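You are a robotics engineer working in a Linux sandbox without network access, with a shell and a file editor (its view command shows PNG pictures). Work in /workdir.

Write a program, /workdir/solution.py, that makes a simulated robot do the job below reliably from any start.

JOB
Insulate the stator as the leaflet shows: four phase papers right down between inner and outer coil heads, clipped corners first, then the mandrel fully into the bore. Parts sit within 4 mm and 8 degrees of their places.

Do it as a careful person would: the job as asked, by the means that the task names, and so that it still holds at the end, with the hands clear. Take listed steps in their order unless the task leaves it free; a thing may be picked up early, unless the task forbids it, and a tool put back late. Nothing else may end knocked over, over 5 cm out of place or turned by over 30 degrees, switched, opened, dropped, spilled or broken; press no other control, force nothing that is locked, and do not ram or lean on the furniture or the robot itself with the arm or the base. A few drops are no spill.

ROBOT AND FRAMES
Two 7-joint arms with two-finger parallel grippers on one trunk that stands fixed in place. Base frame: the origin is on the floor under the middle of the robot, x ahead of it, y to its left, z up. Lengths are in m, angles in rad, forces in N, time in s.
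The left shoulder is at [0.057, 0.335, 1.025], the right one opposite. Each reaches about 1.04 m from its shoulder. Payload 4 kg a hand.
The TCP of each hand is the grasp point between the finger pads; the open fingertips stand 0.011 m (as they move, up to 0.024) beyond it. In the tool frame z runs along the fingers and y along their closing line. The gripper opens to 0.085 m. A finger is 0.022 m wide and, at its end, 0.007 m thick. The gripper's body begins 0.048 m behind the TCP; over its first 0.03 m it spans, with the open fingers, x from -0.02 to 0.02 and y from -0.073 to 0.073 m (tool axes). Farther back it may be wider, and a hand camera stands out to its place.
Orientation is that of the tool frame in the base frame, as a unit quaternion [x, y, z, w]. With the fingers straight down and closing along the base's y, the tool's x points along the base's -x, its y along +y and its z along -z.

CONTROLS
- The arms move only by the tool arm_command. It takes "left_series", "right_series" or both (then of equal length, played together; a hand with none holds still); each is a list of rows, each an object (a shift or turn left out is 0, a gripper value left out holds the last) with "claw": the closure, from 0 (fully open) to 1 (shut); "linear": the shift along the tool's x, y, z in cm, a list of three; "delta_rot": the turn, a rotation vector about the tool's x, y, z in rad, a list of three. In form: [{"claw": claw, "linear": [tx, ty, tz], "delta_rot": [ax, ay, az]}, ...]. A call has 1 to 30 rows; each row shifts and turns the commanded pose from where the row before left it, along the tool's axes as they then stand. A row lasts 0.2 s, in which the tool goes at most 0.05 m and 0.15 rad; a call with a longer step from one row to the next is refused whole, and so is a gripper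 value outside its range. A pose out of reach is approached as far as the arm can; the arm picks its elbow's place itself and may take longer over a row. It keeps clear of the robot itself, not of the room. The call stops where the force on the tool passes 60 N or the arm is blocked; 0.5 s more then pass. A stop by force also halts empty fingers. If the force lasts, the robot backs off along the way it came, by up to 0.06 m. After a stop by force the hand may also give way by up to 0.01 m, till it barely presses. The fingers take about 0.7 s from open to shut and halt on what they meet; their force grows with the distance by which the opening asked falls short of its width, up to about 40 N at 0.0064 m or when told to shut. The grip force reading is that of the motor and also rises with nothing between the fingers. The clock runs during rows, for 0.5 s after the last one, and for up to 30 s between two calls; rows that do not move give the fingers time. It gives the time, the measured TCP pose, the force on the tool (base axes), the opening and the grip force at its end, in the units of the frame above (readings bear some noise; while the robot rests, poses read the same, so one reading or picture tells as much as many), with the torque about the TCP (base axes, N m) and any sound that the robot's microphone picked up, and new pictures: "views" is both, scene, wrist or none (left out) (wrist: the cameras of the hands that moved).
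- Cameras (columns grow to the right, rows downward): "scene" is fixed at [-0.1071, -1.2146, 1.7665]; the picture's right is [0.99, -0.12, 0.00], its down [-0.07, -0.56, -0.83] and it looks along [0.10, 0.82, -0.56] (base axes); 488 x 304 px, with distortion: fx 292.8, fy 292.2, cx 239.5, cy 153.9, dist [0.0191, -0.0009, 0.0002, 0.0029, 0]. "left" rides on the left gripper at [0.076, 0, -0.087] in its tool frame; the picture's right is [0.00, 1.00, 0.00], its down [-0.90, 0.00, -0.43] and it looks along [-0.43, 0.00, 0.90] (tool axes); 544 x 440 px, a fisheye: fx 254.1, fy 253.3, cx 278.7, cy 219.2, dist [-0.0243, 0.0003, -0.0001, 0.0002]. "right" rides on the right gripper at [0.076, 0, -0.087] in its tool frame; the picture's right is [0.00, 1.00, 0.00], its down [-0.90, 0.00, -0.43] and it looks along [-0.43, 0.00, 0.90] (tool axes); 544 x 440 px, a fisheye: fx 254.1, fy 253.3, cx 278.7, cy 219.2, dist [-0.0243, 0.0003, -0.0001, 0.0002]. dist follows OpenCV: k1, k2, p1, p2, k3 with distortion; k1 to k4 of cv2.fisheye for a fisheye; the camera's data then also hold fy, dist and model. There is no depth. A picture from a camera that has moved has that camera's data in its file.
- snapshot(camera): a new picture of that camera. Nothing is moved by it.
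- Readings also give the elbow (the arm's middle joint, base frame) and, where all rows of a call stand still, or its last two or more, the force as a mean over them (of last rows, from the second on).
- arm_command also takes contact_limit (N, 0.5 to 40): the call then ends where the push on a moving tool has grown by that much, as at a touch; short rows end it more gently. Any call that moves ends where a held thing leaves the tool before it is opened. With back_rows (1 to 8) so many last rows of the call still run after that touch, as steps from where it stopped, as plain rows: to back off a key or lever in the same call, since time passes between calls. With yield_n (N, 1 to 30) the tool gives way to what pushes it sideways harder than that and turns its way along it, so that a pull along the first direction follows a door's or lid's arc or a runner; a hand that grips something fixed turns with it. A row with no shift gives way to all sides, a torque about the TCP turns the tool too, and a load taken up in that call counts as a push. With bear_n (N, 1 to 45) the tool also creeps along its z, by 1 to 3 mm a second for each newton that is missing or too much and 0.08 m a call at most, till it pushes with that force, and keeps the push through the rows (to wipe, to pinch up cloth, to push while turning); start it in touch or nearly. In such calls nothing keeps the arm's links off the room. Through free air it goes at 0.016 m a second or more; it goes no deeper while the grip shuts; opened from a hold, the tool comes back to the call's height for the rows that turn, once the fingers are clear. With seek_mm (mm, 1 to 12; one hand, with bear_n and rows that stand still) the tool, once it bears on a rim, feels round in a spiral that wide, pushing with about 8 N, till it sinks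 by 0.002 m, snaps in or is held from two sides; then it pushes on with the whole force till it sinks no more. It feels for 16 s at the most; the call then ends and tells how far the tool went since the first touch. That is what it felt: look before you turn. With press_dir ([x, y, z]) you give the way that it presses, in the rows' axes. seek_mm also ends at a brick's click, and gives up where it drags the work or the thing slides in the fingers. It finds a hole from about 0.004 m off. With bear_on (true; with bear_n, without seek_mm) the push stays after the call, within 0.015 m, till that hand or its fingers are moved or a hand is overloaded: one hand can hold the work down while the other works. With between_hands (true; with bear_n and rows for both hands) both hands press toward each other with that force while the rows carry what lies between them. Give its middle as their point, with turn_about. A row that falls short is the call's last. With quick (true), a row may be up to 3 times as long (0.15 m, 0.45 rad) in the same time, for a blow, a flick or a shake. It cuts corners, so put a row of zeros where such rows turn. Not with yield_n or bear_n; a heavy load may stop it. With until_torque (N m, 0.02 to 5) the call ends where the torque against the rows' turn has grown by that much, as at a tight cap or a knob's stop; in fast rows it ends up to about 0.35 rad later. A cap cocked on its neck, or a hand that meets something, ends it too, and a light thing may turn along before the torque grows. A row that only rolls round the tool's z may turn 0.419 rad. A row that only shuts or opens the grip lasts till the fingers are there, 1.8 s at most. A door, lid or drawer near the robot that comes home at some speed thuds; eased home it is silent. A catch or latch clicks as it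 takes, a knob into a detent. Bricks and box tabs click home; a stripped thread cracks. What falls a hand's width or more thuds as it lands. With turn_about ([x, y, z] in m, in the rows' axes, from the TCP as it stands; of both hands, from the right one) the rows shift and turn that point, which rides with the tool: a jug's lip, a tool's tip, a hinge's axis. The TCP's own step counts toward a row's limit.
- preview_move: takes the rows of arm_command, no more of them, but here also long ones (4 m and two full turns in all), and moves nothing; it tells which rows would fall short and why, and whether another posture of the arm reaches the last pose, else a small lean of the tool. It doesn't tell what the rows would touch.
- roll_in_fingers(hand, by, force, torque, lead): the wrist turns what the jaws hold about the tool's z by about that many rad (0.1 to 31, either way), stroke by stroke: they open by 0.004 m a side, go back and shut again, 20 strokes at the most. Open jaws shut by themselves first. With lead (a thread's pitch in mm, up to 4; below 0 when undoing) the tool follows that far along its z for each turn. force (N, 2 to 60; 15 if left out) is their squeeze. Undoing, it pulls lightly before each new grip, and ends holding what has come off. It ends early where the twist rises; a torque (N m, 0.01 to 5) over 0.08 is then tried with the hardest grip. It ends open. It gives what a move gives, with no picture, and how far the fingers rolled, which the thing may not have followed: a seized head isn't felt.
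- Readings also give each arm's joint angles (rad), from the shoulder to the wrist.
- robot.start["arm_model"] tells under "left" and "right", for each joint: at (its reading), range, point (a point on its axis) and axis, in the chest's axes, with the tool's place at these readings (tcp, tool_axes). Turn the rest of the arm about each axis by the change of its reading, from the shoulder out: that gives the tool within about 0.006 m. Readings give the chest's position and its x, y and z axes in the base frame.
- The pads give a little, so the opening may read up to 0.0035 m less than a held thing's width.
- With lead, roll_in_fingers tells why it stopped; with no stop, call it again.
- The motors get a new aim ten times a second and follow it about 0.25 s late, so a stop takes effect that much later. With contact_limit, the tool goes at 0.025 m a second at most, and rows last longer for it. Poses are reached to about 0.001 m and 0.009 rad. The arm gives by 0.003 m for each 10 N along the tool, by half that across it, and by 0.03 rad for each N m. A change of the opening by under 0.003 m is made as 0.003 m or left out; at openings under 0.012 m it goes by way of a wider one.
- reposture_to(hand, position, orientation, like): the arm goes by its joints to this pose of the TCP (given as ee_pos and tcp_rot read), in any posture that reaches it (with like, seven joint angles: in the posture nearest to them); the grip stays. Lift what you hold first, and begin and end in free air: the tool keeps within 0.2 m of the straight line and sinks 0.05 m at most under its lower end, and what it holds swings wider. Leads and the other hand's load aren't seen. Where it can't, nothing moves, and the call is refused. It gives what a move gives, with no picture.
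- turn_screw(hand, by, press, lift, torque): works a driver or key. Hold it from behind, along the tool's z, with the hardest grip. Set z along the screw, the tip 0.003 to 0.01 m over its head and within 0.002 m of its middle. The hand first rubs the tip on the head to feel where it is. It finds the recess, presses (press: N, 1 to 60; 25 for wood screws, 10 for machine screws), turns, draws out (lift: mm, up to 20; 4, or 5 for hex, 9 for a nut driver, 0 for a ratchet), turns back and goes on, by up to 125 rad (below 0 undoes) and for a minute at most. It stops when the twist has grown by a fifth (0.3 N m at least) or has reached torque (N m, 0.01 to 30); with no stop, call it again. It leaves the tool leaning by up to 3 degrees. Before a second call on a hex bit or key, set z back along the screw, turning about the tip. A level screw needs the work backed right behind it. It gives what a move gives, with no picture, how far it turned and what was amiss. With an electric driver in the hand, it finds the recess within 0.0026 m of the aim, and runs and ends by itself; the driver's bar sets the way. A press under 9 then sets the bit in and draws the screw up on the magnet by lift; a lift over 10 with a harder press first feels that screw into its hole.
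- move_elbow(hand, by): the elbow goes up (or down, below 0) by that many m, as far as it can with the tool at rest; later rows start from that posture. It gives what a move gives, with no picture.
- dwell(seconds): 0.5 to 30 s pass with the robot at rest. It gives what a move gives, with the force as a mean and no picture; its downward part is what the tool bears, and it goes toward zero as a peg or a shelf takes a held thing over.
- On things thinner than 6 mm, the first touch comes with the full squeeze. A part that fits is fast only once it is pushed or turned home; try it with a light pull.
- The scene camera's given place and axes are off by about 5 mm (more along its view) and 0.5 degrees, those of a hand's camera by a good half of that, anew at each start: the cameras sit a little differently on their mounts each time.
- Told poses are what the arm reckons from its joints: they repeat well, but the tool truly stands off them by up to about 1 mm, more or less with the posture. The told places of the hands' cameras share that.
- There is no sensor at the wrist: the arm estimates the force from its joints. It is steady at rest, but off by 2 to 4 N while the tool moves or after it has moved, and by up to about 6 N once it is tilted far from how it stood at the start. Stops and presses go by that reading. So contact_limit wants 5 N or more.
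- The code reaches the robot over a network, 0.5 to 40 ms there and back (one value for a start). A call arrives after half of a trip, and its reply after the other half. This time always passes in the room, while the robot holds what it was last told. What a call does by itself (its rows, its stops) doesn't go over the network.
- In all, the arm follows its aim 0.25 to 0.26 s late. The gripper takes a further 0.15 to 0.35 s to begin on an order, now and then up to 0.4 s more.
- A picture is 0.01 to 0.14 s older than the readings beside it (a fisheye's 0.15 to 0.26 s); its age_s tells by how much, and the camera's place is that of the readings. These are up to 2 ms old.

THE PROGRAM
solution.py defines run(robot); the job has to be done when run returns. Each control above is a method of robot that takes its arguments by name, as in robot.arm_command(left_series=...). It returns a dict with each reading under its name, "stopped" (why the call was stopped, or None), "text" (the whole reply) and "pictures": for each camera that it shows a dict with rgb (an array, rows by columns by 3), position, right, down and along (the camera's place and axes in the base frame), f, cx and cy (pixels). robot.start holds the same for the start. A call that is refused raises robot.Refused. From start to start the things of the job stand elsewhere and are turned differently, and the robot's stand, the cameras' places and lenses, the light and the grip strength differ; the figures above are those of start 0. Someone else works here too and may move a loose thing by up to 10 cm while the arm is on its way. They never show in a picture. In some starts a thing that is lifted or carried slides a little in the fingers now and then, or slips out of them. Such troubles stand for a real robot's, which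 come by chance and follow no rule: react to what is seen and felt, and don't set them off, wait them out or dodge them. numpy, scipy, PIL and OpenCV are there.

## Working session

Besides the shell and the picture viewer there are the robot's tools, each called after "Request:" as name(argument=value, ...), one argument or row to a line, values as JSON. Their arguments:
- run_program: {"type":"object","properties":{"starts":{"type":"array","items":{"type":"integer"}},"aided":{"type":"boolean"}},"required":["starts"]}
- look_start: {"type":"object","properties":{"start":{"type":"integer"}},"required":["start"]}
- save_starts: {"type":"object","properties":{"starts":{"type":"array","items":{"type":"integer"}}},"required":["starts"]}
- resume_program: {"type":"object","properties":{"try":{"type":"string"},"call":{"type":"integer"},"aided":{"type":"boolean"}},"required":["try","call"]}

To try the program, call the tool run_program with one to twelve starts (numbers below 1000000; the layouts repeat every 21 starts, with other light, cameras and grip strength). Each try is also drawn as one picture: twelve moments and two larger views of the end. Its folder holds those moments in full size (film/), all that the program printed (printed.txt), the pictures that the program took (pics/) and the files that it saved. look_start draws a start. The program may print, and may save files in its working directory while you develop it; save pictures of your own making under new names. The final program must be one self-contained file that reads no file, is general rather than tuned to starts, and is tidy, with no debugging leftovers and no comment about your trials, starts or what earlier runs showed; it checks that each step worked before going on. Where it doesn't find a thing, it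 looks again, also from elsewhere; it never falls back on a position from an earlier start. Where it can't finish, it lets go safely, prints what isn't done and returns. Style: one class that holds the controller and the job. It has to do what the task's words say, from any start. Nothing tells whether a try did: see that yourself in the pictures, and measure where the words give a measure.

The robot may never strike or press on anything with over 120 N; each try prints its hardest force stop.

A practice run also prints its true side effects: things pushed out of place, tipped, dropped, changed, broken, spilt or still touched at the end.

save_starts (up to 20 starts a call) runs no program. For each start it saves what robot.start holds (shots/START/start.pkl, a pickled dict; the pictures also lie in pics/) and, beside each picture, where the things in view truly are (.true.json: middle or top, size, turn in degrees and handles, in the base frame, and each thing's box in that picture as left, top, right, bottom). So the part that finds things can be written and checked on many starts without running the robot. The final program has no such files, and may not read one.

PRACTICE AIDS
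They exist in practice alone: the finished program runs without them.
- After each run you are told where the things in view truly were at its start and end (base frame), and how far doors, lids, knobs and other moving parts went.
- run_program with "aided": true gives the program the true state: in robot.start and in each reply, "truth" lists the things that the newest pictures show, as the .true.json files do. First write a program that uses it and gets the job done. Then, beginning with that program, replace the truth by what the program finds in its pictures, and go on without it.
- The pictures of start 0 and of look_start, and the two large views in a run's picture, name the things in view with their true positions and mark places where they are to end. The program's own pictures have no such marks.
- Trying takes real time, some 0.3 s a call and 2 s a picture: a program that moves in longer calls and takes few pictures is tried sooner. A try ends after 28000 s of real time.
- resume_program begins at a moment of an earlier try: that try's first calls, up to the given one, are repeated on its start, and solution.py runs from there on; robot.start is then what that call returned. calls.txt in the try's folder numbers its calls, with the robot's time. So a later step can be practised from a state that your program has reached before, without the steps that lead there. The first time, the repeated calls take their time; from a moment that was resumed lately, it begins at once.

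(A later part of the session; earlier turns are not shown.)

```bash
cd /workdir && cat src/c_vision.py
```

```text
    # ---------------------------------------------------------------- pictures

    def view_of(self, hand, picture):
        """A hand camera's picture with its geometry and a mask of what the grippers leave clear."""
        told = np.eye(4)
        told[:3] = np.transpose([picture[key] for key in ("right", "down", "along", "position")])
        rgb = cv2.GaussianBlur(picture["rgb"].astype(np.float32), (0, 0), 0.7)
        view = SimpleNamespace(hand=hand, rgb=rgb, told=told, tool=self.pose(hand), drift=np.zeros(3),
                               focal=np.array([picture["f"], picture["fy"]]), dist=picture["dist"],
                               centre=np.array([picture["cx"], picture["cy"]]))
        view.eye = self.eye_of(view, self.belief, view.drift)
        pieces = [self.gripper_pieces(side) for side in HANDS if side == hand or side == self.active]
        gripper = self.draw(view, np.concatenate(pieces), (0, 0), rgb.shape[1::-1])
        rows, columns = np.indices(gripper.shape)
        inside = np.hypot(columns - view.centre[0], rows - view.centre[1]) < 1.03 * view.focal[0]
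        view.clear = (inside & (gripper == 0) & (rows < 360)).astype(np.float32)
        return view

    def look(self, hand):
        self.state = self.robot.dwell(seconds=0.5)
        return self.view_of(hand, self.robot.snapshot(camera=hand)["pictures"][hand])

    def eye_of(self, view, belief, drift):
        """The camera's pose, corrected for its mount and for the arm's error in this posture."""
        mount = belief[3:].reshape(2, 6)[HANDS.index(view.hand)]
        return self.frame(drift) @ view.told @ self.frame(mount[:3], mount[3:])

    @staticmethod
    def project(view, points):
        ray = (points - view.eye[:3, 3]) @ view.eye[:3, :3]
        off = np.hypot(ray[..., 0], ray[..., 1]) + 1e-12
        angle = np.arctan2(off, ray[..., 2])
        bent = angle * np.polyval([*view.dist[3::-1], 1], angle ** 2)
        return ray[..., :2] * (bent / off)[..., None] * view.focal + view.centre

    @staticmethod
    def sample(image, pixels):
        pixels = pixels.astype(np.float32)
        return cv2.remap(image, pixels[..., 0], pixels[..., 1], cv2.INTER_LINEAR)

    def draw(self, view, pieces, corner, size):
        """How much of each pixel in a window the convex pieces cover."""
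        canvas = np.zeros((4 * size[1], 4 * size[0]), np.uint8)
        for piece in self.project(view, pieces):
            points = np.round(((piece - corner) * 4 + 1.5) * 16).astype(np.int32)
            cv2.fillConvexPoly(canvas, cv2.convexHull(points), 255, cv2.LINE_8, 4)
        return cv2.resize(canvas, tuple(size), interpolation=cv2.INTER_AREA).astype(np.float32) / 255

    # ---------------------------------------------------------------- finding things

    def spot(self, view, mask, height, template, around, reach, yaws=(0.0,), cell=0.003):
        """Slide a flat template over a colour mask mapped onto a level; give the best scores and poses."""
        steps = np.arange(-reach, reach, cell)
        x, y = np.meshgrid(around[0] + steps, around[1] + steps, indexing="ij")
        pixels = self.project(view, np.stack([x, y, np.full_like(x, height)], -1))
        clear = self.sample(view.clear, pixels)
        seen = self.sample(mask.astype(np.float32), pixels) * clear
        near = np.arange(-int(0.12 / cell), int(0.12 / cell) + 1) * cell
        u, v = np.meshgrid(near, near, indexing="ij")

        def share(zone):
            kernel = (zone / zone.sum()).astype(np.float32)
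            part, whole = (cv2.filter2D(layer, -1, kernel, borderType=cv2.BORDER_CONSTANT) for layer in (seen, clear))
            return part / np.maximum(whole, 0.7)

        zones = (template(u * np.cos(yaw) + v * np.sin(yaw), v * np.cos(yaw) - u * np.sin(yaw)) for yaw in yaws)
        scores = np.array([share(inside) - share(outside) for inside, outside in zones])
        peaks = []
        for _ in range(3):
            turn, *at = np.unravel_index(scores.argmax(), scores.shape)
            peaks.append((scores.max(), self.upright(x[tuple(at)], y[tuple(at)], 0, yaws[turn])))
            scores[:, np.hypot(x - x[tuple(at)], y - y[tuple(at)]) < 0.08] = 0
        return peaks

    def match(self, views, mix, pieces, pose, pivot, spread, scales=(4, 2, 1)):
        """Shift and turn a part about pivot until its drawn outline agrees with the pictures.

        spread tells how far it may plausibly lie off along and about the pivot's axes. The result
        holds the pose, the part's contrast to its background and the likeness (at most 1).
        """
        free = np.flatnonzero(spread)
        spread = np.array(spread, float)[free]
        steps = np.where(free < 3, 0.0005, 0.015)

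        def moved(values):
            change = np.zeros(6)
            change[free] = values
            return pivot @ self.frame(change[:3], change[3:]) @ inv(pivot) @ pose

        values = np.zeros(len(free))
        contrast = 0.0
        for scale in scales:
            windows = [self.window(view, mix, self.placed(moved(values), pieces), scale) for view in views]
            windows = [window for window in windows if window]
            if not windows:
                return SimpleNamespace(pose=pose, contrast=0.0, likeness=0.0)
            seen = np.concatenate([window.seen for window in windows])

            def drawn(at):
                return np.concatenate([window.draw(self.placed(moved(at), pieces)) for window in windows])

            for _ in range(8):
                model = drawn(values)
                contrast = seen @ model / (model @ model + 1e-6)
                slopes = [(drawn(values + step) - drawn(values - step)) / (2 * step.sum())
                          for step in np.diag(steps)]
                slopes = np.transpose([max(contrast, 10.0) * slope for slope in slopes] + [model])
                rest = seen - contrast * model
                trust = 1 / (np.mean(rest ** 2) * 12 * (1 + scale ** 2) + 1e-6)
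                prior = np.r_[spread ** -2, 1e-6]
                change = np.linalg.solve(trust * slopes.T @ slopes + np.diag(prior),
                                         trust * slopes.T @ rest - prior * np.r_[values, 0])[:-1]
                values += change
                if np.all(np.abs(change) < 0.1 * scale * steps):
                    break
        pairs = [(window.seen, window.draw(self.placed(moved(values), pieces))) for window in windows]
        likeness = np.mean([seen @ model / (norm(seen) * norm(model) + 1e-6) for seen, model in pairs])
        return SimpleNamespace(pose=moved(values), contrast=contrast, likeness=likeness)

    def window(self, view, mix, pieces, scale):
        """The band-passed pixels around a part's outline, and a way to draw the part just so."""
        pixels = self.project(view, pieces).reshape(-1, 2)
        low = np.maximum(pixels.min(0) - 7 * scale - 4, 0).astype(int)
        high = np.minimum(pixels.max(0) + 7 * scale + 4, view.clear.shape[::-1]).astype(int)
        if np.any(high - low < 8):
            return None
        box = np.s_[low[1]:high[1], low[0]:high[0]]
        clear = view.clear[box]
        cover = (self.draw(view, pieces, low, high - low) > 0.2).astype(np.uint8)
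        brush = cv2.getStructuringElement(cv2.MORPH_ELLIPSE, (6 * scale + 5,) * 2)
        used = (cv2.morphologyEx(cover, cv2.MORPH_GRADIENT, brush) > 0) & (clear > 0)
        if np.sum(cover * clear) < 15 or not used.any():
            return None
        widths = (0.7 * scale, 2.5 * scale + 1)
        weights = [cv2.GaussianBlur(clear, (0, 0), width)[used] for width in widths]

        def band(image):
            fine, coarse = (cv2.GaussianBlur(image * clear, (0, 0), width)[used] / weight
                            for width, weight in zip(widths, weights))
            return (fine - coarse).astype(float)

        def draw(at):
            return band(cv2.GaussianBlur(self.draw(view, at, low, high - low), (0, 0), 1.1))

        return SimpleNamespace(seen=band(view.rgb[box] @ np.float32(mix)), draw=draw)

    def gripper_pieces(self, hand):
        """A gripper as it stands now, as convex pieces with a margin."""
        half = self.state[hand + "_width"] / 2
        tip = FINGER_TIP + 0.002 - 7 * half ** 2
        finger = itertools.product((half - 0.002, half + 0.011), (-0.045, tip))
        link = (half + 0.01, -0.055), (half + 0.034, tip - 0.047), (0.08, -0.065), (0.02, -0.08)
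        body = itertools.product((0, 0.05), (-0.05, -0.08))
        side = np.array([[(x, y, z) for y, z in outline for x in (-0.014, 0.014)]
                         for outline in (finger, link, body)])
        return self.placed(self.pose(hand), np.r_[side, side * (1, -1, 1)])

    def paper_pieces(self, hidden=0.0):
        """A paper as convex pieces, without so much of its lower part."""
        clip = PAPER_CLIP / PAPER_RADIUS
        angles = np.r_[-PAPER_SPAN, np.linspace(clip - PAPER_SPAN, PAPER_SPAN - clip, 9), PAPER_SPAN]
        lower = np.maximum(np.r_[PAPER_CLIP, np.zeros(9), PAPER_CLIP], hidden)
        ribs = np.stack([self.polar(PAPER_RADIUS + side, angles, z)
                         for side in (-0.0004, 0.0004) for z in (lower, PAPER_HEIGHT)], 1)
        return np.concatenate([ribs[:-1], ribs[1:]], 1)

    def mandrel_pieces(self):
        """The mandrel as convex pieces, less the chamfers that hardly show."""
        angles = np.linspace(0, 2 * np.pi, 48, endpoint=False)
        return np.array([np.concatenate([self.polar(radius - 0.001, angles, z) for z in (low, high - 0.001)])
                         for radius, low, high in MANDREL_STEPS])

    @staticmethod
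    def holder_pieces():
        cuts = np.linspace(-HOLDER_HALF[0], HOLDER_HALF[0], 5)
        return np.array([list(itertools.product(ends, (-HOLDER_HALF[1], 0, HOLDER_HALF[1]),
                                                (HOLDER_TOP - 0.005, HOLDER_TOP)))
                         for ends in zip(cuts, cuts[1:])])

    def spot_stator(self, view, around, reach, cell=0.003):
        """The ring of copper coil heads."""
        def ring(u, v):
            radius = np.hypot(u, v)
            return abs(radius - 0.049) < 0.008, (radius < 0.028) | (abs(radius - 0.076) < 0.006)

        red, green, _ = view.rgb.transpose(2, 0, 1)
        return self.spot(view, (red > 1.55 * green) & (red > 40), COIL_TOP - 0.003, ring, around, reach,
                         cell=cell)[0]

    def spot_papers(self, view):
        """The papers that stand in the wooden holder."""
        def board(u, v):
            beyond = np.maximum(abs(u) - HOLDER_HALF[0], abs(v) - HOLDER_HALF[1])
            return beyond < -0.002, abs(beyond - 0.01) < 0.007

        red, green, blue = view.rgb.transpose(2, 0, 1)
        wood = (red > 1.1 * green) & (red < 1.7 * green) & (blue < 0.75 * red) & (red > 25)
        rows = [[]]
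        for score, rough in self.spot(view, wood, HOLDER_TOP, board, self.belief, 0.48,
                                      np.radians(np.arange(0, 180, 6)), 0.004):
            if score > 0.4:
                holder = self.match([view], WOOD_MIX, self.holder_pieces(), rough, rough,
                                    (0.01, 0.01, 0, 0, 0, 0.1), (3, 1)).pose
                for flip in (0, np.pi):
                    slots = [holder @ self.upright(0, 0, HOLDER_TOP, flip) @ self.frame((x, 0, 0))
                             for x in HOLDER_SLOTS]
                    papers = (self.match_standing(view, slot) for slot in slots)
                    rows.append([paper for paper in papers if paper is not None])
        return max(rows, key=len)

    def spot_mandrel(self, view):
        """The cream mandrel standing or lying on the bench, or None."""
        def disc(u, v):
            radius = np.hypot(u, v)
            return radius < 0.042, abs(radius - 0.068) < 0.008

        red, green, blue = view.rgb.transpose(2, 0, 1)
        cream = (red > 1.04 * green) & (red < 1.33 * green) & (blue < 0.8 * red) & (red > 70)
        for score, rough in self.spot(view, cream, BENCH + 0.055, disc, self.belief, 0.45):
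            if score > 0.55:
                mandrel = self.match_mandrel([view], self.raised(rough, BENCH), (0.01, 0.01, 0, 0, 0, 0))
                if mandrel is not None:
                    return mandrel
        return None

    @staticmethod
    def surround(paper):
        """The height of what flanks a standing paper: nothing, the holder's ribs or the coil heads."""
        return BENCH if paper[2, 3] < BENCH + 0.005 else RIB_TOP if paper[2, 3] < RIB_TOP + 0.005 else COIL_TOP

    def match_standing(self, view, pose):
        """The paper that stands near this pose, or None."""
        middle = self.frame((PAPER_RADIUS, 0, 0))
        fit = self.match([view], PAPER_MIX, self.paper_pieces(self.surround(pose) - pose[2, 3]), pose, pose @ middle,
                         (0.002, 0.002, 0, 0, 0, 0.03), (3, 2, 1))
        near = self.apart(pose @ middle, fit.pose @ middle)[0] < 0.008
        return fit.pose if near and fit.contrast > 20 and fit.likeness > 0.7 else None

    def match_in_gap(self, views, gap):
        """The paper that stands in this gap, right down or higher, or None."""
        seat = self.seat(gap)
        fit = max((self.match(views, PAPER_MIX, self.paper_pieces(0.0145 - lift), self.raised(seat, lift), seat,
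                              (0.0005, 0.0007, 0, 0, 0, 0.05), (3, 1))
                   for lift in (0, 0.008, 0.016)), key=lambda fit: fit.likeness)
        return fit.pose if fit.contrast > 30 and fit.likeness > 0.6 else None

    def spot_strays(self, view):
        """Places where a paper may lie: small patches that are bright, and bluer than the stator's plate."""
        def patch(u, v):
            radius = np.hypot(u, v)
            return radius < 0.013, abs(radius - 0.042) < 0.006

        red, green, blue = (view.rgb / self.grey[view.hand]).transpose(2, 0, 1)
        paper = (blue > 1.09 * red) & (blue > green) & (blue > 0.5)
        return [place[:3, 3] + (BENCH + 0.008) * UP
                for score, place in self.spot(view, paper, BENCH + 0.008, patch, self.belief, 0.45) if score > 0.3]

    def match_stray(self, views, place):
        """The paper that lies, leans or stands near this place, or None."""
        def fitted(pose, scales):
            return self.match(views, PAPER_MIX, self.paper_pieces(), pose, self.frame((pose @ PAPER_MIDDLE)[:3, 3]),
                              (0.008, 0.008, 0.008, 0.25, 0.25, 0.25), scales)

        starts = [self.frame(place, yaw * UP) @ self.frame(turn=(0, pitch, 0)) @ inv(PAPER_MIDDLE)
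                  for yaw in np.radians(np.arange(0, 360, 45)) for pitch in (np.pi / 2, 0, -np.pi / 2)]
        rough = sorted((fitted(pose, (4,)) for pose in starts), key=lambda fit: -fit.likeness)[0].pose
        twins = [rough @ PAPER_MIDDLE @ self.frame(turn=turn) @ inv(PAPER_MIDDLE) for turn in np.pi * np.eye(4, 3)]
        fit = max((fitted(pose, (3, 2, 1)) for pose in twins), key=lambda fit: fit.likeness)
        return fit.pose if fit.contrast > 20 and fit.likeness > 0.65 else None

    def match_mandrel(self, views, pose, spread, pivot=None):
        """The mandrel near this pose, or None."""
        fit = self.match(views, CREAM_MIX, self.mandrel_pieces(), pose, pose if pivot is None else pivot, spread)
        return fit.pose if fit.contrast > 12 and fit.likeness > 0.6 else None

    # ---------------------------------------------------------------- measuring the stator

    def stator_marks(self, eye):
        """Edges and lines of the stator that show from eye, in its own frame.

        Each set is (colour mix, is it a line, points, points next along it, points on its bright side).
        """
        def radius_at(points, z):
            crossing = points + (eye - points) * ((z - points[:, 2]) / (eye[2] - points[:, 2]))[:, None]
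            return norm(crossing[:, :2], axis=1)

        def coil_outline(angles):
            outward = eye[0] * np.cos(angles) + eye[1] * np.sin(angles) - 0.0589
            across, up = 0.002 * (eye[2] - 0.8561), -0.008 * outward
            length = np.hypot(across, up)
            return self.polar(0.0589 + 0.002 * across / length, angles, 0.8561 + 0.008 * up / length)

        def shown(mix, line, points, along, bright, visible):
            return mix, line, points[visible], along[visible], bright[visible]

        quarters = np.arange(4)[:, None] * np.pi / 2
        a = np.radians(np.arange(0, 360, 4.0))
        rim = self.polar(PLATE_RADIUS, a, PLATE_TOP)
        marks = [shown(GREY_MIX, False, rim, self.polar(PLATE_RADIUS, a + 0.01, PLATE_TOP),
                       self.polar(PLATE_RADIUS - 0.002, a, PLATE_TOP),
                       np.min([radius_at(rim, z) for z in (0.775, 0.81, CORE_TOP, COIL_TOP)], 0) > 0.07)]
        a = (quarters + np.radians(np.r_[-32:-13:3, 14:33:3])).ravel()
        marks.append(shown(COPPER_MIX, False, coil_outline(a), coil_outline(a + 0.01),
                           self.polar(0.0589, a, 0.8561), radius_at(coil_outline(a), 0.864) > 0.053))
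        a, z = (grid.ravel() for grid in np.meshgrid(np.radians(np.arange(7.5, 360, 15)),
                                                     (0.838, 0.832, 0.826, 0.818)))
        slots = self.polar(BORE_RADIUS, a, z)
        facing = (BORE_RADIUS - eye[0] * np.cos(a) - eye[1] * np.sin(a)) / norm(eye - slots, axis=1)
        marks.append(shown(YELLOW_MIX, True, slots, slots + 0.001 * UP, self.polar(BORE_RADIUS, a + 0.02, z),
                           (radius_at(slots, COIL_TOP) < BORE_RADIUS) & (facing > 0.2)))
        for side in (1, -1):
            a, r = (grid.ravel() for grid in np.meshgrid(quarters + np.pi / 4 + side * 0.1775,
                                                         (0.053, 0.055, 0.057)))
            marks.append((YELLOW_MIX, False, self.polar(r, a, COIL_TOP), self.polar(r + 0.001, a, COIL_TOP),
                          self.polar(r, a - side * 0.02, COIL_TOP)))
        return marks

    def trace(self, view, mix, line, points, along, bright, reach):
        """Search across each mark for its edge or line; give directions, offsets and weights."""
        at = self.project(view, points)
        tangent = self.project(view, along) - at
        tangent /= norm(tangent, axis=1)[:, None]
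        normal = tangent[:, ::-1] * (-1, 1)
        normal *= np.sign(np.sum((self.project(view, bright) - at) * normal, 1))[:, None]
        reach = min(reach, 4) if line else reach
        steps = np.arange(-reach - 3, reach + 3.01, 0.5)
        image = view.rgb @ np.float32(mix)
        profile = np.mean([self.sample(image, (at + k * tangent)[:, None] + normal[:, None] * steps[:, None])
                           for k in (-1, 0, 1)], 0)
        answer = (-20 * gaussian_filter1d(profile, 3, order=2) if line
                  else 4 * gaussian_filter1d(profile, 1.6, order=1))[:, 5:-5]
        steps, each = steps[5:-5], np.arange(len(at))
        best = (answer * np.exp(-0.5 * (steps / reach) ** 2))[:, 1:-1].argmax(1) + 1
        climb = np.sign(answer[each, best + 1] - answer[each, best - 1]).astype(int)
        best = np.clip(best + climb * (answer[each, best + climb] > answer[each, best]), 1, len(steps) - 2)
        before, peak, after = (answer[each, best + k] for k in (-1, 0, 1))
        offset = steps[best] + 0.25 * (before - after) / np.minimum(before - 2 * peak + after, -1e-6)
        found = (peak >= before) & (peak >= after) & (peak > 3)
        found &= self.sample(view.clear, at[None])[0] > 0.99
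        return normal, offset * found, found * np.clip(peak / 15, 0, 1)

    def measure_stator(self, view, seen_at=None):
        """Refine the stator's pose, the camera's mount and the view's drift; tell whether it fitted."""
        def pixels(values, points):
            view.eye = self.eye_of(view, values[:15], values[15:])
            return self.project(view, self.placed(self.upright(*values[:2], 0, values[2]), points))

        prior = np.zeros((18, 18))
        prior[:15, :15], prior[15:, 15:] = self.firmness, np.eye(3) / 0.0006 ** 2
        expected = np.r_[self.belief, 0, 0, 0]
        values = expected.copy()
        if seen_at is not None:
            values[15:17] = self.belief[:2] - seen_at[:2, 3]
        for reach in (8, 6, 4, 3, 2.5, 2.5):
            stator = self.upright(*values[:2], 0, values[2])
            view.eye = self.eye_of(view, values[:15], values[15:])
            marks = [mark for mark in self.stator_marks((inv(stator) @ view.eye)[:3, 3]) if len(mark[2])]
            traces = [self.trace(view, mix, line, *(self.placed(stator, p) for p in sets), reach)
                      for mix, line, *sets in marks]
            normal, offset, weight = (np.concatenate(part) for part in zip(*traces))
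            points = np.concatenate([mark[2] for mark in marks])
            now = pixels(values, points)
            slopes = np.transpose([np.sum((pixels(values + step, points) - now) * normal, 1) / 1e-5
                                   for step in 1e-5 * np.eye(18)])
            change = np.zeros(18)
            for _ in range(8):
                trust = weight / (1 + ((offset - slopes @ change) / max(0.6, reach / 4)) ** 2)
                firmness = slopes.T @ (slopes * trust[:, None]) + prior
                change = np.linalg.solve(firmness, slopes.T @ (trust * offset) + prior @ (expected - values))
            values += change
        agreeing = np.sum((weight > 0) & (abs(offset) < 0.8))
        fitted = agreeing > max(35, 0.5 * np.sum(weight > 0))
        if fitted:
            self.belief, view.drift = values[:15], values[15:]
            self.firmness = inv(inv(firmness)[:15, :15])
            plate = self.project(view, self.placed(self.stator, marks[0][2] * (0.93, 0.93, 1)))
            self.grey.setdefault(view.hand, np.median(self.sample(view.rgb, plate[None])[0], 0))
        view.eye = self.eye_of(view, self.belief, view.drift)
        return fitted

    def stator_yaw(self, views):
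        """The tapes on the coil heads give the yaw within a quarter turn; the three clamps settle it."""
        angles = np.radians(np.arange(0, 360, 1.0))

        def profile(view, centre, mix, radii, z):
            points = self.placed(centre, self.polar(np.array(radii)[:, None], angles, z))
            return self.sample(view.rgb @ np.float32(mix), self.project(view, points)).mean(0)

        tapes = sum(profile(view, centre, YELLOW_MIX, (0.052, 0.054, 0.056), COIL_TOP) for view, centre in views)
        tapes = np.convolve(np.tile(tapes.reshape(4, 90).sum(0), 3), np.ones(21), "same")[90:180]
        yaw = int(tapes.argmax()) - 45
        plate = sum(profile(view, centre, GREY_MIX, (0.08, 0.085, 0.09), PLATE_TOP + 0.006) for view, centre in views)
        plate = np.convolve(np.tile(plate.reshape(3, 120).sum(0), 3), np.ones(11), "same")[120:240]
        return np.radians(min(yaw + 90 * np.arange(-1, 3), key=lambda at: plate[(at + 180) % 120]))
```

```bash
cd /workdir && cat src/d_job.py
```

```text
    # ---------------------------------------------------------------- searching

    def nearer_hand(self, point):
        return min(HANDS, key=lambda hand: norm(self.shoulder[hand][:2] - point[:2]))

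    def overviews(self, hand, hint=None):
        """Pictures of the bench from ever new places, beginning with the hinted one."""
        across = self.homeward(hand, self.belief) + np.pi / 2
        places = [np.r_[self.belief[:2], BENCH] + self.polar(0.22, across + turn, 0)
                  for turn in (np.pi, 0, -np.pi / 2)]
        if hint is not None:
            places = [np.r_[hint[:2, 3], BENCH]] + sorted(places, key=lambda at: norm(at[:2] - hint[:2, 3]))
        for place in places:
            yield self.look_at(hand, place, 0.33)

    def find_stator(self):
        """Find the stator, and with it first hints of where the holder and the mandrel stand."""
        def searching():
            views = [self.view_of(hand, self.robot.start["pictures"][hand]) for hand in HANDS]
            for hand in HANDS:
                self.park(hand)
            yield views
            for x, y in ((0.62, 0.1), (0.6, -0.3), (0.55, 0.5), (0.35, -0.7), (0.35, 0.7)):
                target = np.array([x, y, BENCH])
                yield [self.look_at(self.nearer_hand(target), target, 0.42)]

        for views in searching():
            score, stator = max((self.spot_stator(view, (0.5, 0), 0.8) for view in views), key=lambda s: s[0])
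            if score < 0.3:
                continue
            self.belief[:2] = stator[:2, 3]
            self.note_papers(max(map(self.spot_papers, views), key=len))
            self.mandrel = next((pose for pose in map(self.spot_mandrel, views) if pose is not None), None)
            middle = stator if self.holder is None else (stator + self.holder) / 2
            if self.survey(self.nearer_hand(middle[:3, 3])):
                self.papers = []
                return
        raise RuntimeError("the stator was not found")

    def survey(self, hand):
        """Look at the stator from three sides, which also calibrates this hand's camera."""
        sightings = []
        for turn in (-1.1, 0.0, 1.1):
            view = self.look_at(hand, np.r_[self.belief[:2], COIL_TOP], 0.21, turn)
            score, centre = self.spot_stator(view, self.belief, 0.14, 0.002)
            if score > 0.5:
                sightings.append((view, centre))
                if not self.surveyed:
                    self.belief[:2] = np.mean([centre[:2, 3] for _, centre in sightings], 0)
        if sightings and not self.surveyed:
            self.belief[2] = self.stator_yaw(sightings)
        views = [view for view, centre in sightings if self.measure_stator(view, centre)]
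        if views:
            self.surveyed.add(hand)
        return views

    def prepare(self, hand, width):
        """Make a hand ready to grip: its camera calibrated, the other hand away, its fingers open."""
        if hand not in self.surveyed:
            self.survey(hand)
        self.use(hand)
        self.open_to(hand, width)

    def both_views(self, hand):
        """Pictures of the stator from the working hand and from the watching one."""
        views = [self.look(side) for side in (hand, OTHER[hand])]
        for view in views:
            self.measure_stator(view)
        return views

    def inspections(self):
        """Ever more pictures of the stator's top: from where both hands stand, then slanting ones."""
        if not self.parked:
            yield self.both_views(self.active)
        views = []
        for turn in (0.6, -0.6, 0.0):
            views.append(self.look_at(self.active, np.r_[self.belief[:2], COIL_TOP], 0.21, turn, 0.75))
            self.measure_stator(views[-1])
            yield views

    def note_papers(self, papers):
        self.papers = papers
        if papers:
            self.holder = np.mean([paper @ self.frame((PAPER_RADIUS, 0, 0)) for paper in papers], 0)

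    def find_papers(self):
        """Find the papers that still stand in the holder."""
        self.papers = []
        for view in self.overviews(self.active, self.holder):
            self.note_papers(max(self.papers, self.spot_papers(view), key=len))
            if len(self.papers) >= len(self.todo) - 1:
                return
        if not self.papers:
            raise RuntimeError("no paper was found in the holder")

    def find_mandrel(self):
        for view in self.overviews(self.active, self.mandrel):
            mandrel = self.spot_mandrel(view)
            if mandrel is not None:
                self.mandrel = mandrel
                return
        raise RuntimeError("the mandrel was not found")

    # ---------------------------------------------------------------- the papers

    def paper_grip(self, side, lean, along):
        """The tool's pose in a paper's frame: a leaning pinch of its upper edge, so far along to one side."""
        before = min(FINGER_WIDTH * np.cos(lean), GRIP_DEPTH / np.tan(lean))
        after = min(GRIP_DEPTH * np.tan(lean), (PAPER_SPAN - along) * PAPER_RADIUS)
        angle = side * (along + (after - before) / 2 / PAPER_RADIUS)
        heading = angle + side * np.pi / 2
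        radius = PAPER_RADIUS - (before + after) ** 2 / (16 * PAPER_RADIUS)
        corner = self.polar(radius, angle, PAPER_HEIGHT - GRIP_DEPTH) + self.polar((before - after) / 2, heading, 0)
        return self.frame(corner) @ self.fingers_down(heading, lean) @ self.frame((FINGER_WIDTH / 2, 0, -FINGER_TIP))

    def grip_choices(self):
        """Each hand with each grip, and a cost that favours a good view along the paper into the gap."""
        for hand, side, lean, along in itertools.product(HANDS, (1, -1), range(5, 51, 5), (20, 10, 0)):
            cost = ((lean - 18) / 20) ** 2 + abs(10 - along) / 12 + 2 * (hand != self.active)
            yield cost, hand, self.paper_grip(side, np.radians(lean), np.radians(along))

    def plan_paper(self, gap):
        """Choose the hand, paper and grip for this gap so that the other gaps can be served too."""
        gaps = ([gap] + [other for other in self.todo if other in GAPS and other != gap])[:len(self.papers)]
        choices = list(self.grip_choices())
        pick = np.array([[cost + self.strain(hand, paper @ grip, 0.04)
                          + (self.crowding(paper @ grip) if self.surround(paper) < COIL_TOP else 0)
                          for cost, hand, grip in choices] for paper in self.papers])
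        place = np.array([[self.strain(hand, self.seat(name) @ grip, 0.035) for _, hand, grip in choices]
                          for name in gaps])
        costs = pick[:, None] + place[None]
        best = costs.min(2)
        order = min(itertools.permutations(range(len(self.papers)), len(gaps)),
                    key=lambda papers: best[papers, range(len(gaps))].sum())
        if best[order[0], 0] >= 100:
            raise RuntimeError(f"no paper can be brought to the {gap} gap")
        _, hand, grip = choices[costs[order[0], 0].argmin()]
        return hand, order[0], grip

    def holds_paper(self, hand):
        return self.holds(hand, 0.0004, 0.006)

    def pinch(self, hand, paper, grip):
        """Lower the open fingers over a paper, as deep as they go, and shut them; tell whether they hold it."""
        tool = self.clear_of(self.surround(paper), paper @ grip)
        if self.settle(hand, self.raised(paper @ grip, GRIP_DEPTH + 0.003)):
            if not self.move(hand, tool, 0.004, contact_limit=7):
                self.lift(hand, 0.002)
            if self.fingertip_height(self.pose(hand)) < paper[2, 3] + PAPER_HEIGHT - 0.007:
                self.open_to(hand, 0)
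                if self.holds_paper(hand):
                    self.taken_at = self.pose(hand)
                    return True
        self.let_go(hand, 0.02)
        return False

    def take_paper(self, gap):
        """Pinch a standing paper for this gap; give the hand and its grip, or None."""
        if not self.papers:
            self.find_papers()
        hand, index, grip = self.plan_paper(gap)
        expected = self.papers.pop(index)
        self.prepare(hand, 0.02)
        if self.fly(hand, self.raised(expected @ grip, 0.04)):
            paper = self.match_standing(self.look(hand), expected)
            if paper is not None and self.pinch(hand, paper, grip):
                return hand, inv(paper) @ self.taken_at
        return None

    def regard_held_paper(self, hand, grip):
        """Measure the paper, which may have slid in the fingers; give the true grip and the arm's drift."""
        views = self.both_views(hand)
        tool = self.frame(views[0].drift) @ views[0].tool
        fit = max((self.match(views, PAPER_MIX, self.paper_pieces(), self.raised(tool @ inv(grip), -slide),
                              tool @ self.frame((0, 0, 0.017)), (0.004, 0.0007, 0.004, 0.012, 0.08, 0.03), (3, 2, 1))
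                   for slide in (0, 0.008, 0.016)), key=lambda fit: fit.likeness)
        return (inv(fit.pose) @ tool if fit.likeness > 0.7 else grip), views[0].drift

    def insert_paper(self, hand, grip, gap):
        """Carry the held paper to its gap, lower it in and let go, unless it is lost on the way."""
        hover = COIL_TOP - CORE_TOP + 0.01
        self.lift(hand, 0.03, 0.006)
        if self.holds_paper(hand):
            self.fly(hand, self.within_reach(hand, self.raised(self.seat(gap) @ grip, hover + 0.015)), pace=0.03)
        if self.holds_paper(hand):
            self.watch(OTHER[hand])
        for aside in (0, 0, 0.0015, -0.0015, 0.003, -0.003):
            for _ in range(3):
                if not self.holds_paper(hand):
                    return
                grip, drift = self.regard_held_paper(hand, grip)
                goal = self.frame(-drift) @ self.seat(gap) @ self.frame((aside, 0, 0)) @ grip
                off = self.pose(hand)[:2, 3] - goal[:2, 3]
                self.settle(hand, self.within_reach(hand, self.raised(goal, hover)))
                if norm(off) < 0.002:
                    break
            self.move(hand, self.clear_of(COIL_TOP, goal), 0.002, contact_limit=6)
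            if self.pose(hand)[2, 3] - goal[2, 3] < 0.013:
                self.let_go(hand, 0.013)
                return
            self.move(hand, self.raised(goal, hover), 0.005)
        raise RuntimeError(f"the paper does not go into the {gap} gap")

    def inspect_gap(self, gap):
        """Look until the gap's paper is seen right down; one that stands off its place is the next to be taken."""
        for views in self.inspections():
            paper = self.match_in_gap(views, gap)
            if paper is not None and self.apart(paper @ PAPER_MIDDLE, self.seat(gap) @ PAPER_MIDDLE)[0] < 0.0028:
                return True
        self.papers = [] if paper is None else [paper]
        return False

    def insulate(self, gap):
        for _ in range(7):
            taken = self.take_paper(gap)
            if taken:
                self.insert_paper(*taken, gap)
            if self.inspect_gap(gap):
                self.todo.remove(gap)
                return
        raise RuntimeError(f"no paper could be put into the {gap} gap")

    # ---------------------------------------------------------------- the mandrel

    def plan_mandrel(self):
        """Choose the hand and the tool poses, in the mandrel's frame, at its place and at the bore."""
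        plans = []
        for hand, lean in itertools.product(HANDS, np.radians(np.arange(0, 46, 5))):
            grips = [self.frame(0.091 * UP) @ self.fingers_down(heading, lean)
                     for heading in np.radians(np.arange(0, 360, 10))]
            pick = [self.strain(hand, self.mandrel @ grip, 0.07) + self.crowding(self.mandrel @ grip, 0, False)
                    + 0.1 * abs(self.posture(hand, self.mandrel @ grip)[2]) for grip in grips]
            place = [self.strain(hand, self.bore @ grip, 0.08) + 0.1 * abs(self.posture(hand, self.bore @ grip)[2])
                     for grip in grips]
            plans.append((min(pick) + min(place) + 2 * lean, hand, grips[np.argmin(pick)], grips[np.argmin(place)]))
        cost, *plan = min(plans, key=lambda plan: plan[0])
        if cost >= 100:
            raise RuntimeError("the mandrel is out of reach")
        return plan

    def holds_mandrel(self, hand):
        return self.holds(hand, 0.036, 0.048)

    def take_mandrel(self):
        """Grip the mandrel by its knob; give the hand and the grip with which it goes into the bore, or None."""
        self.find_mandrel()
        hand, pick, place = self.plan_mandrel()
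        self.prepare(hand, 0.085)
        if self.fly(hand, self.raised(self.mandrel @ pick, 0.055)):
            mandrel = self.match_mandrel([self.look(hand)], self.mandrel, (0.004, 0.004, 0, 0, 0, 0))
            if mandrel is not None and self.apart(mandrel, self.mandrel)[0] < 0.015:
                self.settle(hand, self.raised(mandrel @ pick, 0.04))
                if self.move(hand, mandrel @ pick, 0.005, contact_limit=10):
                    self.open_to(hand, 0)
                    if self.holds_mandrel(hand):
                        self.taken_at = self.pose(hand)
                        return hand, place
                self.let_go(hand, 0.085)
        return None

    def insert_mandrel(self, hand, grip):
        """Lower the held mandrel into the bore until its collar rests, unless it is lost on the way."""
        hover = CORE_TOP + PAPER_HEIGHT + 0.01 - MANDREL_SEAT
        self.lift(hand, 0.02, 0.007)
        if self.holds_mandrel(hand):
            self.fly(hand, self.raised(self.bore @ grip, hover), level=0.995, pace=0.025)
        for aside in ((0, 0), (0, 0), (0.002, 0), (-0.002, 0), (0, 0.002), (0, -0.002)):
            if not self.holds_mandrel(hand):
                return
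            view = self.look(hand)
            held = self.match_mandrel([view], view.tool @ inv(grip), (0.003, 0.0005, 0.003, 0.005, 0.015, 0), view.tool)
            if held is not None:
                grip = inv(held) @ view.tool
            goal = self.frame((*aside, 0)) @ self.bore @ grip
            self.settle(hand, self.raised(goal, hover - 0.005))
            self.move(hand, self.raised(goal, -0.006), 0.004, contact_limit=14)
            if self.pose(hand)[2, 3] - goal[2, 3] < 0.007:
                self.let_go(hand, 0.06)
                return
            self.move(hand, self.raised(goal, hover), 0.01)
        raise RuntimeError("the mandrel does not go into the bore")

    def inspect_bore(self):
        """Look until the mandrel is seen fully in the bore."""
        for views in self.inspections():
            mandrel = self.match_mandrel(views, self.bore, (0.0005, 0.0005, 0.01, 0, 0, 0))
            if mandrel is not None and mandrel[2, 3] < MANDREL_SEAT + 0.002:
                return True
        return False

    def fit_mandrel(self):
        for _ in range(6):
            taken = self.take_mandrel()
            if taken:
                self.insert_mandrel(*taken)
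                if self.inspect_bore():
                    self.todo.remove("mandrel")
                    return
        raise RuntimeError("the mandrel could not be put into the bore")

    # ---------------------------------------------------------------- the job

    def put_back(self, hand):
        """Set what the hand still holds down where it was taken."""
        if self.holds(hand, 0.0004, 0.08):
            self.fly(hand, self.raised(self.taken_at, 0.035), level=0.995, pace=0.025)
            self.move(hand, self.taken_at, 0.003, contact_limit=7)
            self.let_go(hand, self.state[hand + "_width"] + 0.02)

    def run(self):
        try:
            self.find_stator()
            for gap in GAPS:
                self.insulate(gap)
            self.fit_mandrel()
        except (RuntimeError, self.robot.Refused) as trouble:
            print(f"Stopped: {trouble}. Not done: {', '.join(self.todo)}.")
        if self.active:
            self.use(self.active)
            self.put_back(self.active)
            self.park(self.active)


def run(robot):
    StatorJob(robot).run()
```

```bash
cd /workdir && cat build.sh dev/wrap.py dev/ed.py dev/x_drop.py dev/lib.py dev/show.py dev/ev.py; ls dev
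```

```text
#!/bin/sh
# build.sh [dev [extra]] : join the parts into solution.py
cd /workdir; cat src/a_head.py src/b_motion.py src/c_vision.py src/d_job.py > solution.py
[ "$1" = dev ] && cat dev/wrap.py $2 >> solution.py
python3 -m py_compile solution.py; python3 -m pyflakes solution.py 2>/dev/null; wc -l solution.py


# ======================= development wrapper (not part of the final program) =======================
import pickle, traceback
np.set_printoptions(suppress=True, linewidth=200, precision=4, legacy="1.25")


LOG = open('log.txt', 'w')


class Recorder:
    def __init__(s, robot):
        s._r = robot; s.start = robot.start; s.Refused = robot.Refused; s.log = [('start', {}, s.pack(robot.start))]; s.truth = robot.start.get('truth', [])
    def pack(s, r):
        r = dict(r); r['pictures'] = {k: dict(p, rgb=cv2.imencode('.jpg', p['rgb'], [cv2.IMWRITE_JPEG_QUALITY, 97, cv2.IMWRITE_JPEG_SAMPLING_FACTOR, 0x111111])[1].tobytes()) for k, p in r.get('pictures', {}).items() if k != 'scene'}
        return r
    def __getattr__(s, name):
        def call(**kw):
            r = getattr(s._r, name)(**kw); s.log.append((name, kw, s.pack(r))); s.truth = r.get('truth', s.truth)
            return r
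        return call


class Dev(StatorJob):
    count = 0
    def say(s, *a): print('%3d %6.1f' % (len(s.robot.log) - 1, s.state['time_s']), *a, file=LOG, flush=True)
    def play(s, hand, path, **o):
        ok = super().play(hand, path, **o); here = s.pose(hand)
        if not ok or o or len(path) > 8:
            s.say('play', hand, len(path), o or '', 'ok' if ok else 'NOT', path[-1][:3, 3].round(3), 'err', ((here - path[-1])[:3, 3] * 1000).round(1), round(s.apart(here, path[-1])[1], 3), s.state[hand + '_ft_force'], s.state[hand + '_width'],
                  np.round(s.posture(hand, path[-1]), 2), np.round(s.state[hand + '_joint angles'], 1), (s.state['stopped'] or '')[:150])
        return ok
    def open_to(s, hand, w):
        super().open_to(hand, w)
        if w == 0: s.say('shut', s.state[hand + '_width'], s.state[hand + '_grasp_force'], s.state[hand + '_ft_force'], s.state['stopped'] or '')
    def measure_stator(s, view, *a):
        ok = super().measure_stator(view, *a)
        s.say('stator', 'ok' if ok else 'BAD', s.belief[:2], round(np.degrees(s.belief[2]), 2), 'cam', (s.belief[3:].reshape(2, 6)[HANDS.index(view.hand)] * 1000).round(1), 'drift', (view.drift * 1000).round(1))
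        return ok
    def spot(s, view, mask, height, template, *a, **k):
        r = super().spot(view, mask, height, template, *a, **k)
        s.say('spot', template.__name__, [(round(float(a), 2), b[:2, 3].round(3).tolist()) for a, b in r if a > 0.3])
        return r
    def match(s, views, mix, pieces, pose, pivot, spread, *a):
        f = super().match(views, mix, pieces, pose, pivot, spread, *a)
        name, mid = {PAPER_MIX: ('curved', (0.0467, 0, 0.018)), WOOD_MIX: ('holder', (0, 0, 0.752)), CREAM_MIX: ('mandrel', (0, 0, 0.0535))}[mix]
        c = s.placed(f.pose, mid); d = inv(pivot) @ f.pose @ inv(pose) @ pivot
        T = sorted((t for t in s.robot.truth if name in t['name']), key=lambda t: norm(c - t['centre']))
        yaw = np.degrees(np.arctan2(f.pose[1, 0], f.pose[0, 0]))
        if f.likeness > 0.55 or pose[2, 3] > 0.76 or name == 'mandrel': s.say('match', name, c, 'yaw %.1f tilt %.1f' % (yaw, np.degrees(np.arccos(min(1, f.pose[2, 2])))), 'c %d l %.2f' % (f.contrast, f.likeness), 'moved', (d[:3, 3] * 1000).round(1), np.degrees(s.turn_of(d)).round(1),
              *(('TRUE-est', ((T[0]['centre'] - c) * 1000).round(1), T[0]['yaw'], T[0]['tilt']) if T else ()))
        s.fits += [(v.call, s.project(v, s.placed(f.pose, pieces)).astype(np.float32)) for v in views if f.likeness > 0.5]
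        return f
    def inspect_gap(s, gap):
        r = super().inspect_gap(gap); s.say('INSPECT' if r else 'NOTE inspect failed', gap); return r
    def inspect_bore(s):
        r = super().inspect_bore(); s.say('INSPECT' if r else 'NOTE inspect failed', 'bore'); return r
    def view_of(s, hand, p):
        v = super().view_of(hand, p); v.call = (len(s.robot.log) - 1, hand); return v
    def plan_paper(s, gap):
        r = super().plan_paper(gap); g = r[2]
        s.say('PLAN', gap, r[0], r[1], 'lean %.0f at %.0f' % (np.degrees(np.arccos(-g[2, 2])), np.degrees(np.arctan2(g[1, 3], g[0, 3]))))
        return r
    def plan_mandrel(s):
        r = super().plan_mandrel(); s.say('PLAN mandrel', r[0], 'lean %.0f' % np.degrees(np.arccos(-r[1][2, 2]))); return r


def verdict(job, rec):
    T = {}
    for t in rec.truth: T.setdefault(t['name'], []).append(t)
    P = [t for t in rec.truth if 'curved' in t['name']]; out = []
    for gap in GAPS:
        c = job.placed(job.seat(gap), (0.0467, 0, 0.018))
        out.append(round(1000 * min([norm(c - t['centre']) for t in P] + [0.099]), 1))
    M = [t for t in rec.truth if 'mandrel' in t['name']]
    return 'ERR %s %s' % (out, round(1000 * norm(np.r_[job.belief[:2], 0.8695] - M[0]['centre']), 1) if M else '?')


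def run(robot):
    rec = Recorder(robot); job = Dev(rec); job.fits = []
    try:
        job.run()
    except Exception:
        print(traceback.format_exc())
    print(verdict(job, rec), 'todo', job.todo, 'time', job.state['time_s'], 'calls', len(rec.log))
    pickle.dump(dict(log=rec.log, fits=job.fits, belief=job.belief), open('record.pkl', 'wb'))
A,B,C,D=('/workdir/src/%s.py'%n for n in ('a_head','b_motion','c_vision','d_job')); W='/workdir/dev/wrap.py'
def sub(path, old, new):
    s=open(path).read(); assert s.count(old)==1,(path,old,s.count(old)); open(path,'w').write(s.replace(old,new))
def method(path, name, new):
    """replace one method (up to the next def / section line) by new text"""
    import re
    s=open(path).read(); i=s.index('    def %s('%name)
    m=re.search(r'\n(    def |    @|    # -----|\n\ndef )',s[i:]); k=i+m.start()+1 if m else len(s)
    if m and m.group(1).startswith('\n'): new=new.rstrip('\n')+'\n'
    elif new: new=new.rstrip('\n')+'\n\n'
    open(path,'w').write(s[:i]+new+s[k:])

def run(robot):
    rec = Recorder(robot); job = s = Dev(rec); job.fits = []
    rng = np.random.default_rng(int(abs(robot.start['pictures']['left']['position'][0]) * 1e7))
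    try:
        s.find_stator(); s.find_papers()
        for gap in GAPS:
            hand, grip = s.take_paper(gap)
            goal = s.raised(s.seat(gap) @ grip, 0.035); start = s.aim[hand]; level = 0.94
            up, over = (s.within_reach(hand, s.raised(tool, max(level - tool[2, 3], 0))) for tool in (start, goal))
            path = s.line(start, up, 0.03) + [up] + s.sweep(hand, up, over, 0.03) + [over]
            n = int(rng.integers(2, min(20, len(path) - 3)))
            steps = [inv(a) @ b for a, b in zip([start] + path, path[:n + 4])]
            rows = [{"linear": (100 * st[:3, 3]).tolist(), "delta_rot": s.turn_of(st).tolist(), 'claw': 1.0 if i < n else 0.92} for i, st in enumerate(steps)]
            s.state = rec.arm_command(**{hand + '_series': rows}); s.aim[hand] = s.pose(hand)
            at = s.aim[hand][:3, 3].copy()
            s.open_to(hand, 0.085)
            s.look_at(hand, np.r_[at[:2], BENCH], 0.33)
            known = getattr(s, 'known', []) + [s.placed(p, (0.0467, 0, 0.018)) for p in s.papers]
            T = [t for t in rec.truth if 'curved' in t['name'] and all(norm(np.array(t['centre']) - k) > 0.008 for k in known)]
            s.say('DROP', gap, 'row', n, 'of', len(path), 'at', at.round(3), [(t['centre'], t['yaw'], t['tilt'], t['foot_top_z']) for t in T], 'r %.3f' % (norm(np.array(T[0]['centre'][:2]) - s.belief[:2]) if T else 0))
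            s.known = getattr(s, 'known', []) + [np.array(t['centre']) for t in T]
            if T:
                for turn in (-1.0, 1.0):
                    s.look_at(hand, np.array(T[0]['centre']), 0.2, turn)
                s.say('SHOTS', len(rec.log) - 1)
            s.todo.remove(gap)
    except Exception:
        print(traceback.format_exc()[-200:])
    pickle.dump(dict(log=rec.log, fits=job.fits, belief=job.belief), open('record.pkl', 'wb'))
import sys,pickle,time,types,glob,re
exec(''.join(open(f'/workdir/src/{n}.py').read() for n in ('a_head','b_motion','c_vision','d_job')))
np.set_printoptions(suppress=True,linewidth=200,precision=4,legacy='1.25')
def unpack(r):
    r=dict(r); r['pictures']={k:dict(p,rgb=cv2.imdecode(np.frombuffer(p['rgb'],np.uint8),1)) for k,p in r['pictures'].items()}; return r
class Rec:
    def __init__(s,name):
        s.dir=glob.glob(f'/workdir/runs/{name}')[0] if not name.startswith('/') else name
        d=pickle.load(open(s.dir+'/record.pkl','rb')); s.log=d['log']; s.fits=d['fits']
        s.job=StatorJob(types.SimpleNamespace(start=unpack(s.log[0][2]))); s.job.belief=d['belief']
        s.shots=[i for i,l in enumerate(s.log) if l[0]=='snapshot']
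    def view(s,call,hand=None):
        r=unpack(s.log[call][2]); hand=hand or s.log[call][1]['camera']; s.job.state=s.log[max(call-1,0)][2]
        v=s.job.view_of(hand,r['pictures'][hand]); v.truth=r.get('truth',[]); v.raw=r['pictures'][hand]['rgb']; v.call=call; return v
    def shown(s,call,sc=1,crop=None,fits=True):
        v=s.view(call); return outline(v,[q for (c,h),q in s.fits if c==call and fits],sc,crop,'%s:%d'%(s.dir.split('/')[-1],call))
def outline(v,polys,sc=1,crop=None,text=''):
    im=cv2.resize(v.raw[...,::-1],None,fx=sc,fy=sc,interpolation=cv2.INTER_CUBIC)
    for P in polys:
        m=np.zeros(im.shape[:2],np.uint8)
        for q in P: cv2.fillConvexPoly(m,cv2.convexHull(np.round(((q+.5)*sc-.5)*16).astype(np.int32)),255,8,4)
        cv2.drawContours(im,cv2.findContours(m,cv2.RETR_LIST,cv2.CHAIN_APPROX_NONE)[0],-1,(0,255,0),1)
    if crop: im=im[int(crop[1]*sc):int(crop[3]*sc),int(crop[0]*sc):int(crop[2]*sc)].copy()
    cv2.putText(im,text,(4,14),0,0.45,(0,255,255),1); return im
def sheet(ims,cols,out='/workdir/pics/a.png'):
    H=max(i.shape[0] for i in ims);W=max(i.shape[1] for i in ims)
    ims=[np.pad(i,((0,H-i.shape[0]),(0,W-i.shape[1]),(0,0))) for i in ims]
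    while len(ims)%cols: ims.append(np.zeros_like(ims[0]))
    cv2.imwrite(out,np.vstack([np.hstack(ims[i:i+cols]) for i in range(0,len(ims),cols)]))
"""show.py scale cols [crop=x0,y0,x1,y1] [nofit] run call call run call ..."""
exec(open('/workdir/dev/lib.py').read())
ims=[];crop=None;fits=True
for a in sys.argv[3:]:
    if a.startswith('crop='): crop=list(map(int,a[5:].split(',')))
    elif a=='nofit': fits=False
    elif a.isdigit(): ims.append(R.shown(int(a),float(sys.argv[1]),crop,fits))
    else: R=Rec(a)
sheet(ims,int(sys.argv[2]))
"""ev.py runs... : the unusual events of tries"""
import sys,re,glob
for d in sorted(sum((glob.glob(f'/workdir/runs/{a}*') for a in sys.argv[1:]),[])):
    print('==',d.split('/')[-1],open(d+'/printed.txt').read().strip()[-400:])
    try: L=open(d+'/log.txt').read().splitlines()
    except OSError: continue
    print('   plans:',' | '.join(l.split('PLAN ')[1] for l in L if 'PLAN' in l))
    for l in L:
        if ('NOT' in l and not re.search(r"contact_limit.*err \[ *\S+ +\S+ +[0-6]\.\d*\s*\].*force on the tool changed",l)) or 'BAD' in l or 'NOTE' in l: print('  ',l[:330])
ba.py
base.py
col.py
drops.pkl
e0.npy
e1.py
ed.py
ev.py
j.py
layouts.pkl
lib.py
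mont.py
rect.py
sfit.py
show.py
slid.py
slides.sh
src_v1
t1.py
t10.py
t11.py
t12.py
t13.py
t2.py
t3.py
t4.py
t5.py
t6.py
t7.py
t8.py
t9.py
tri.py
where.py
wrap.py
x_deep.py
x_drop.py
x_edge.py
x_post.py
```

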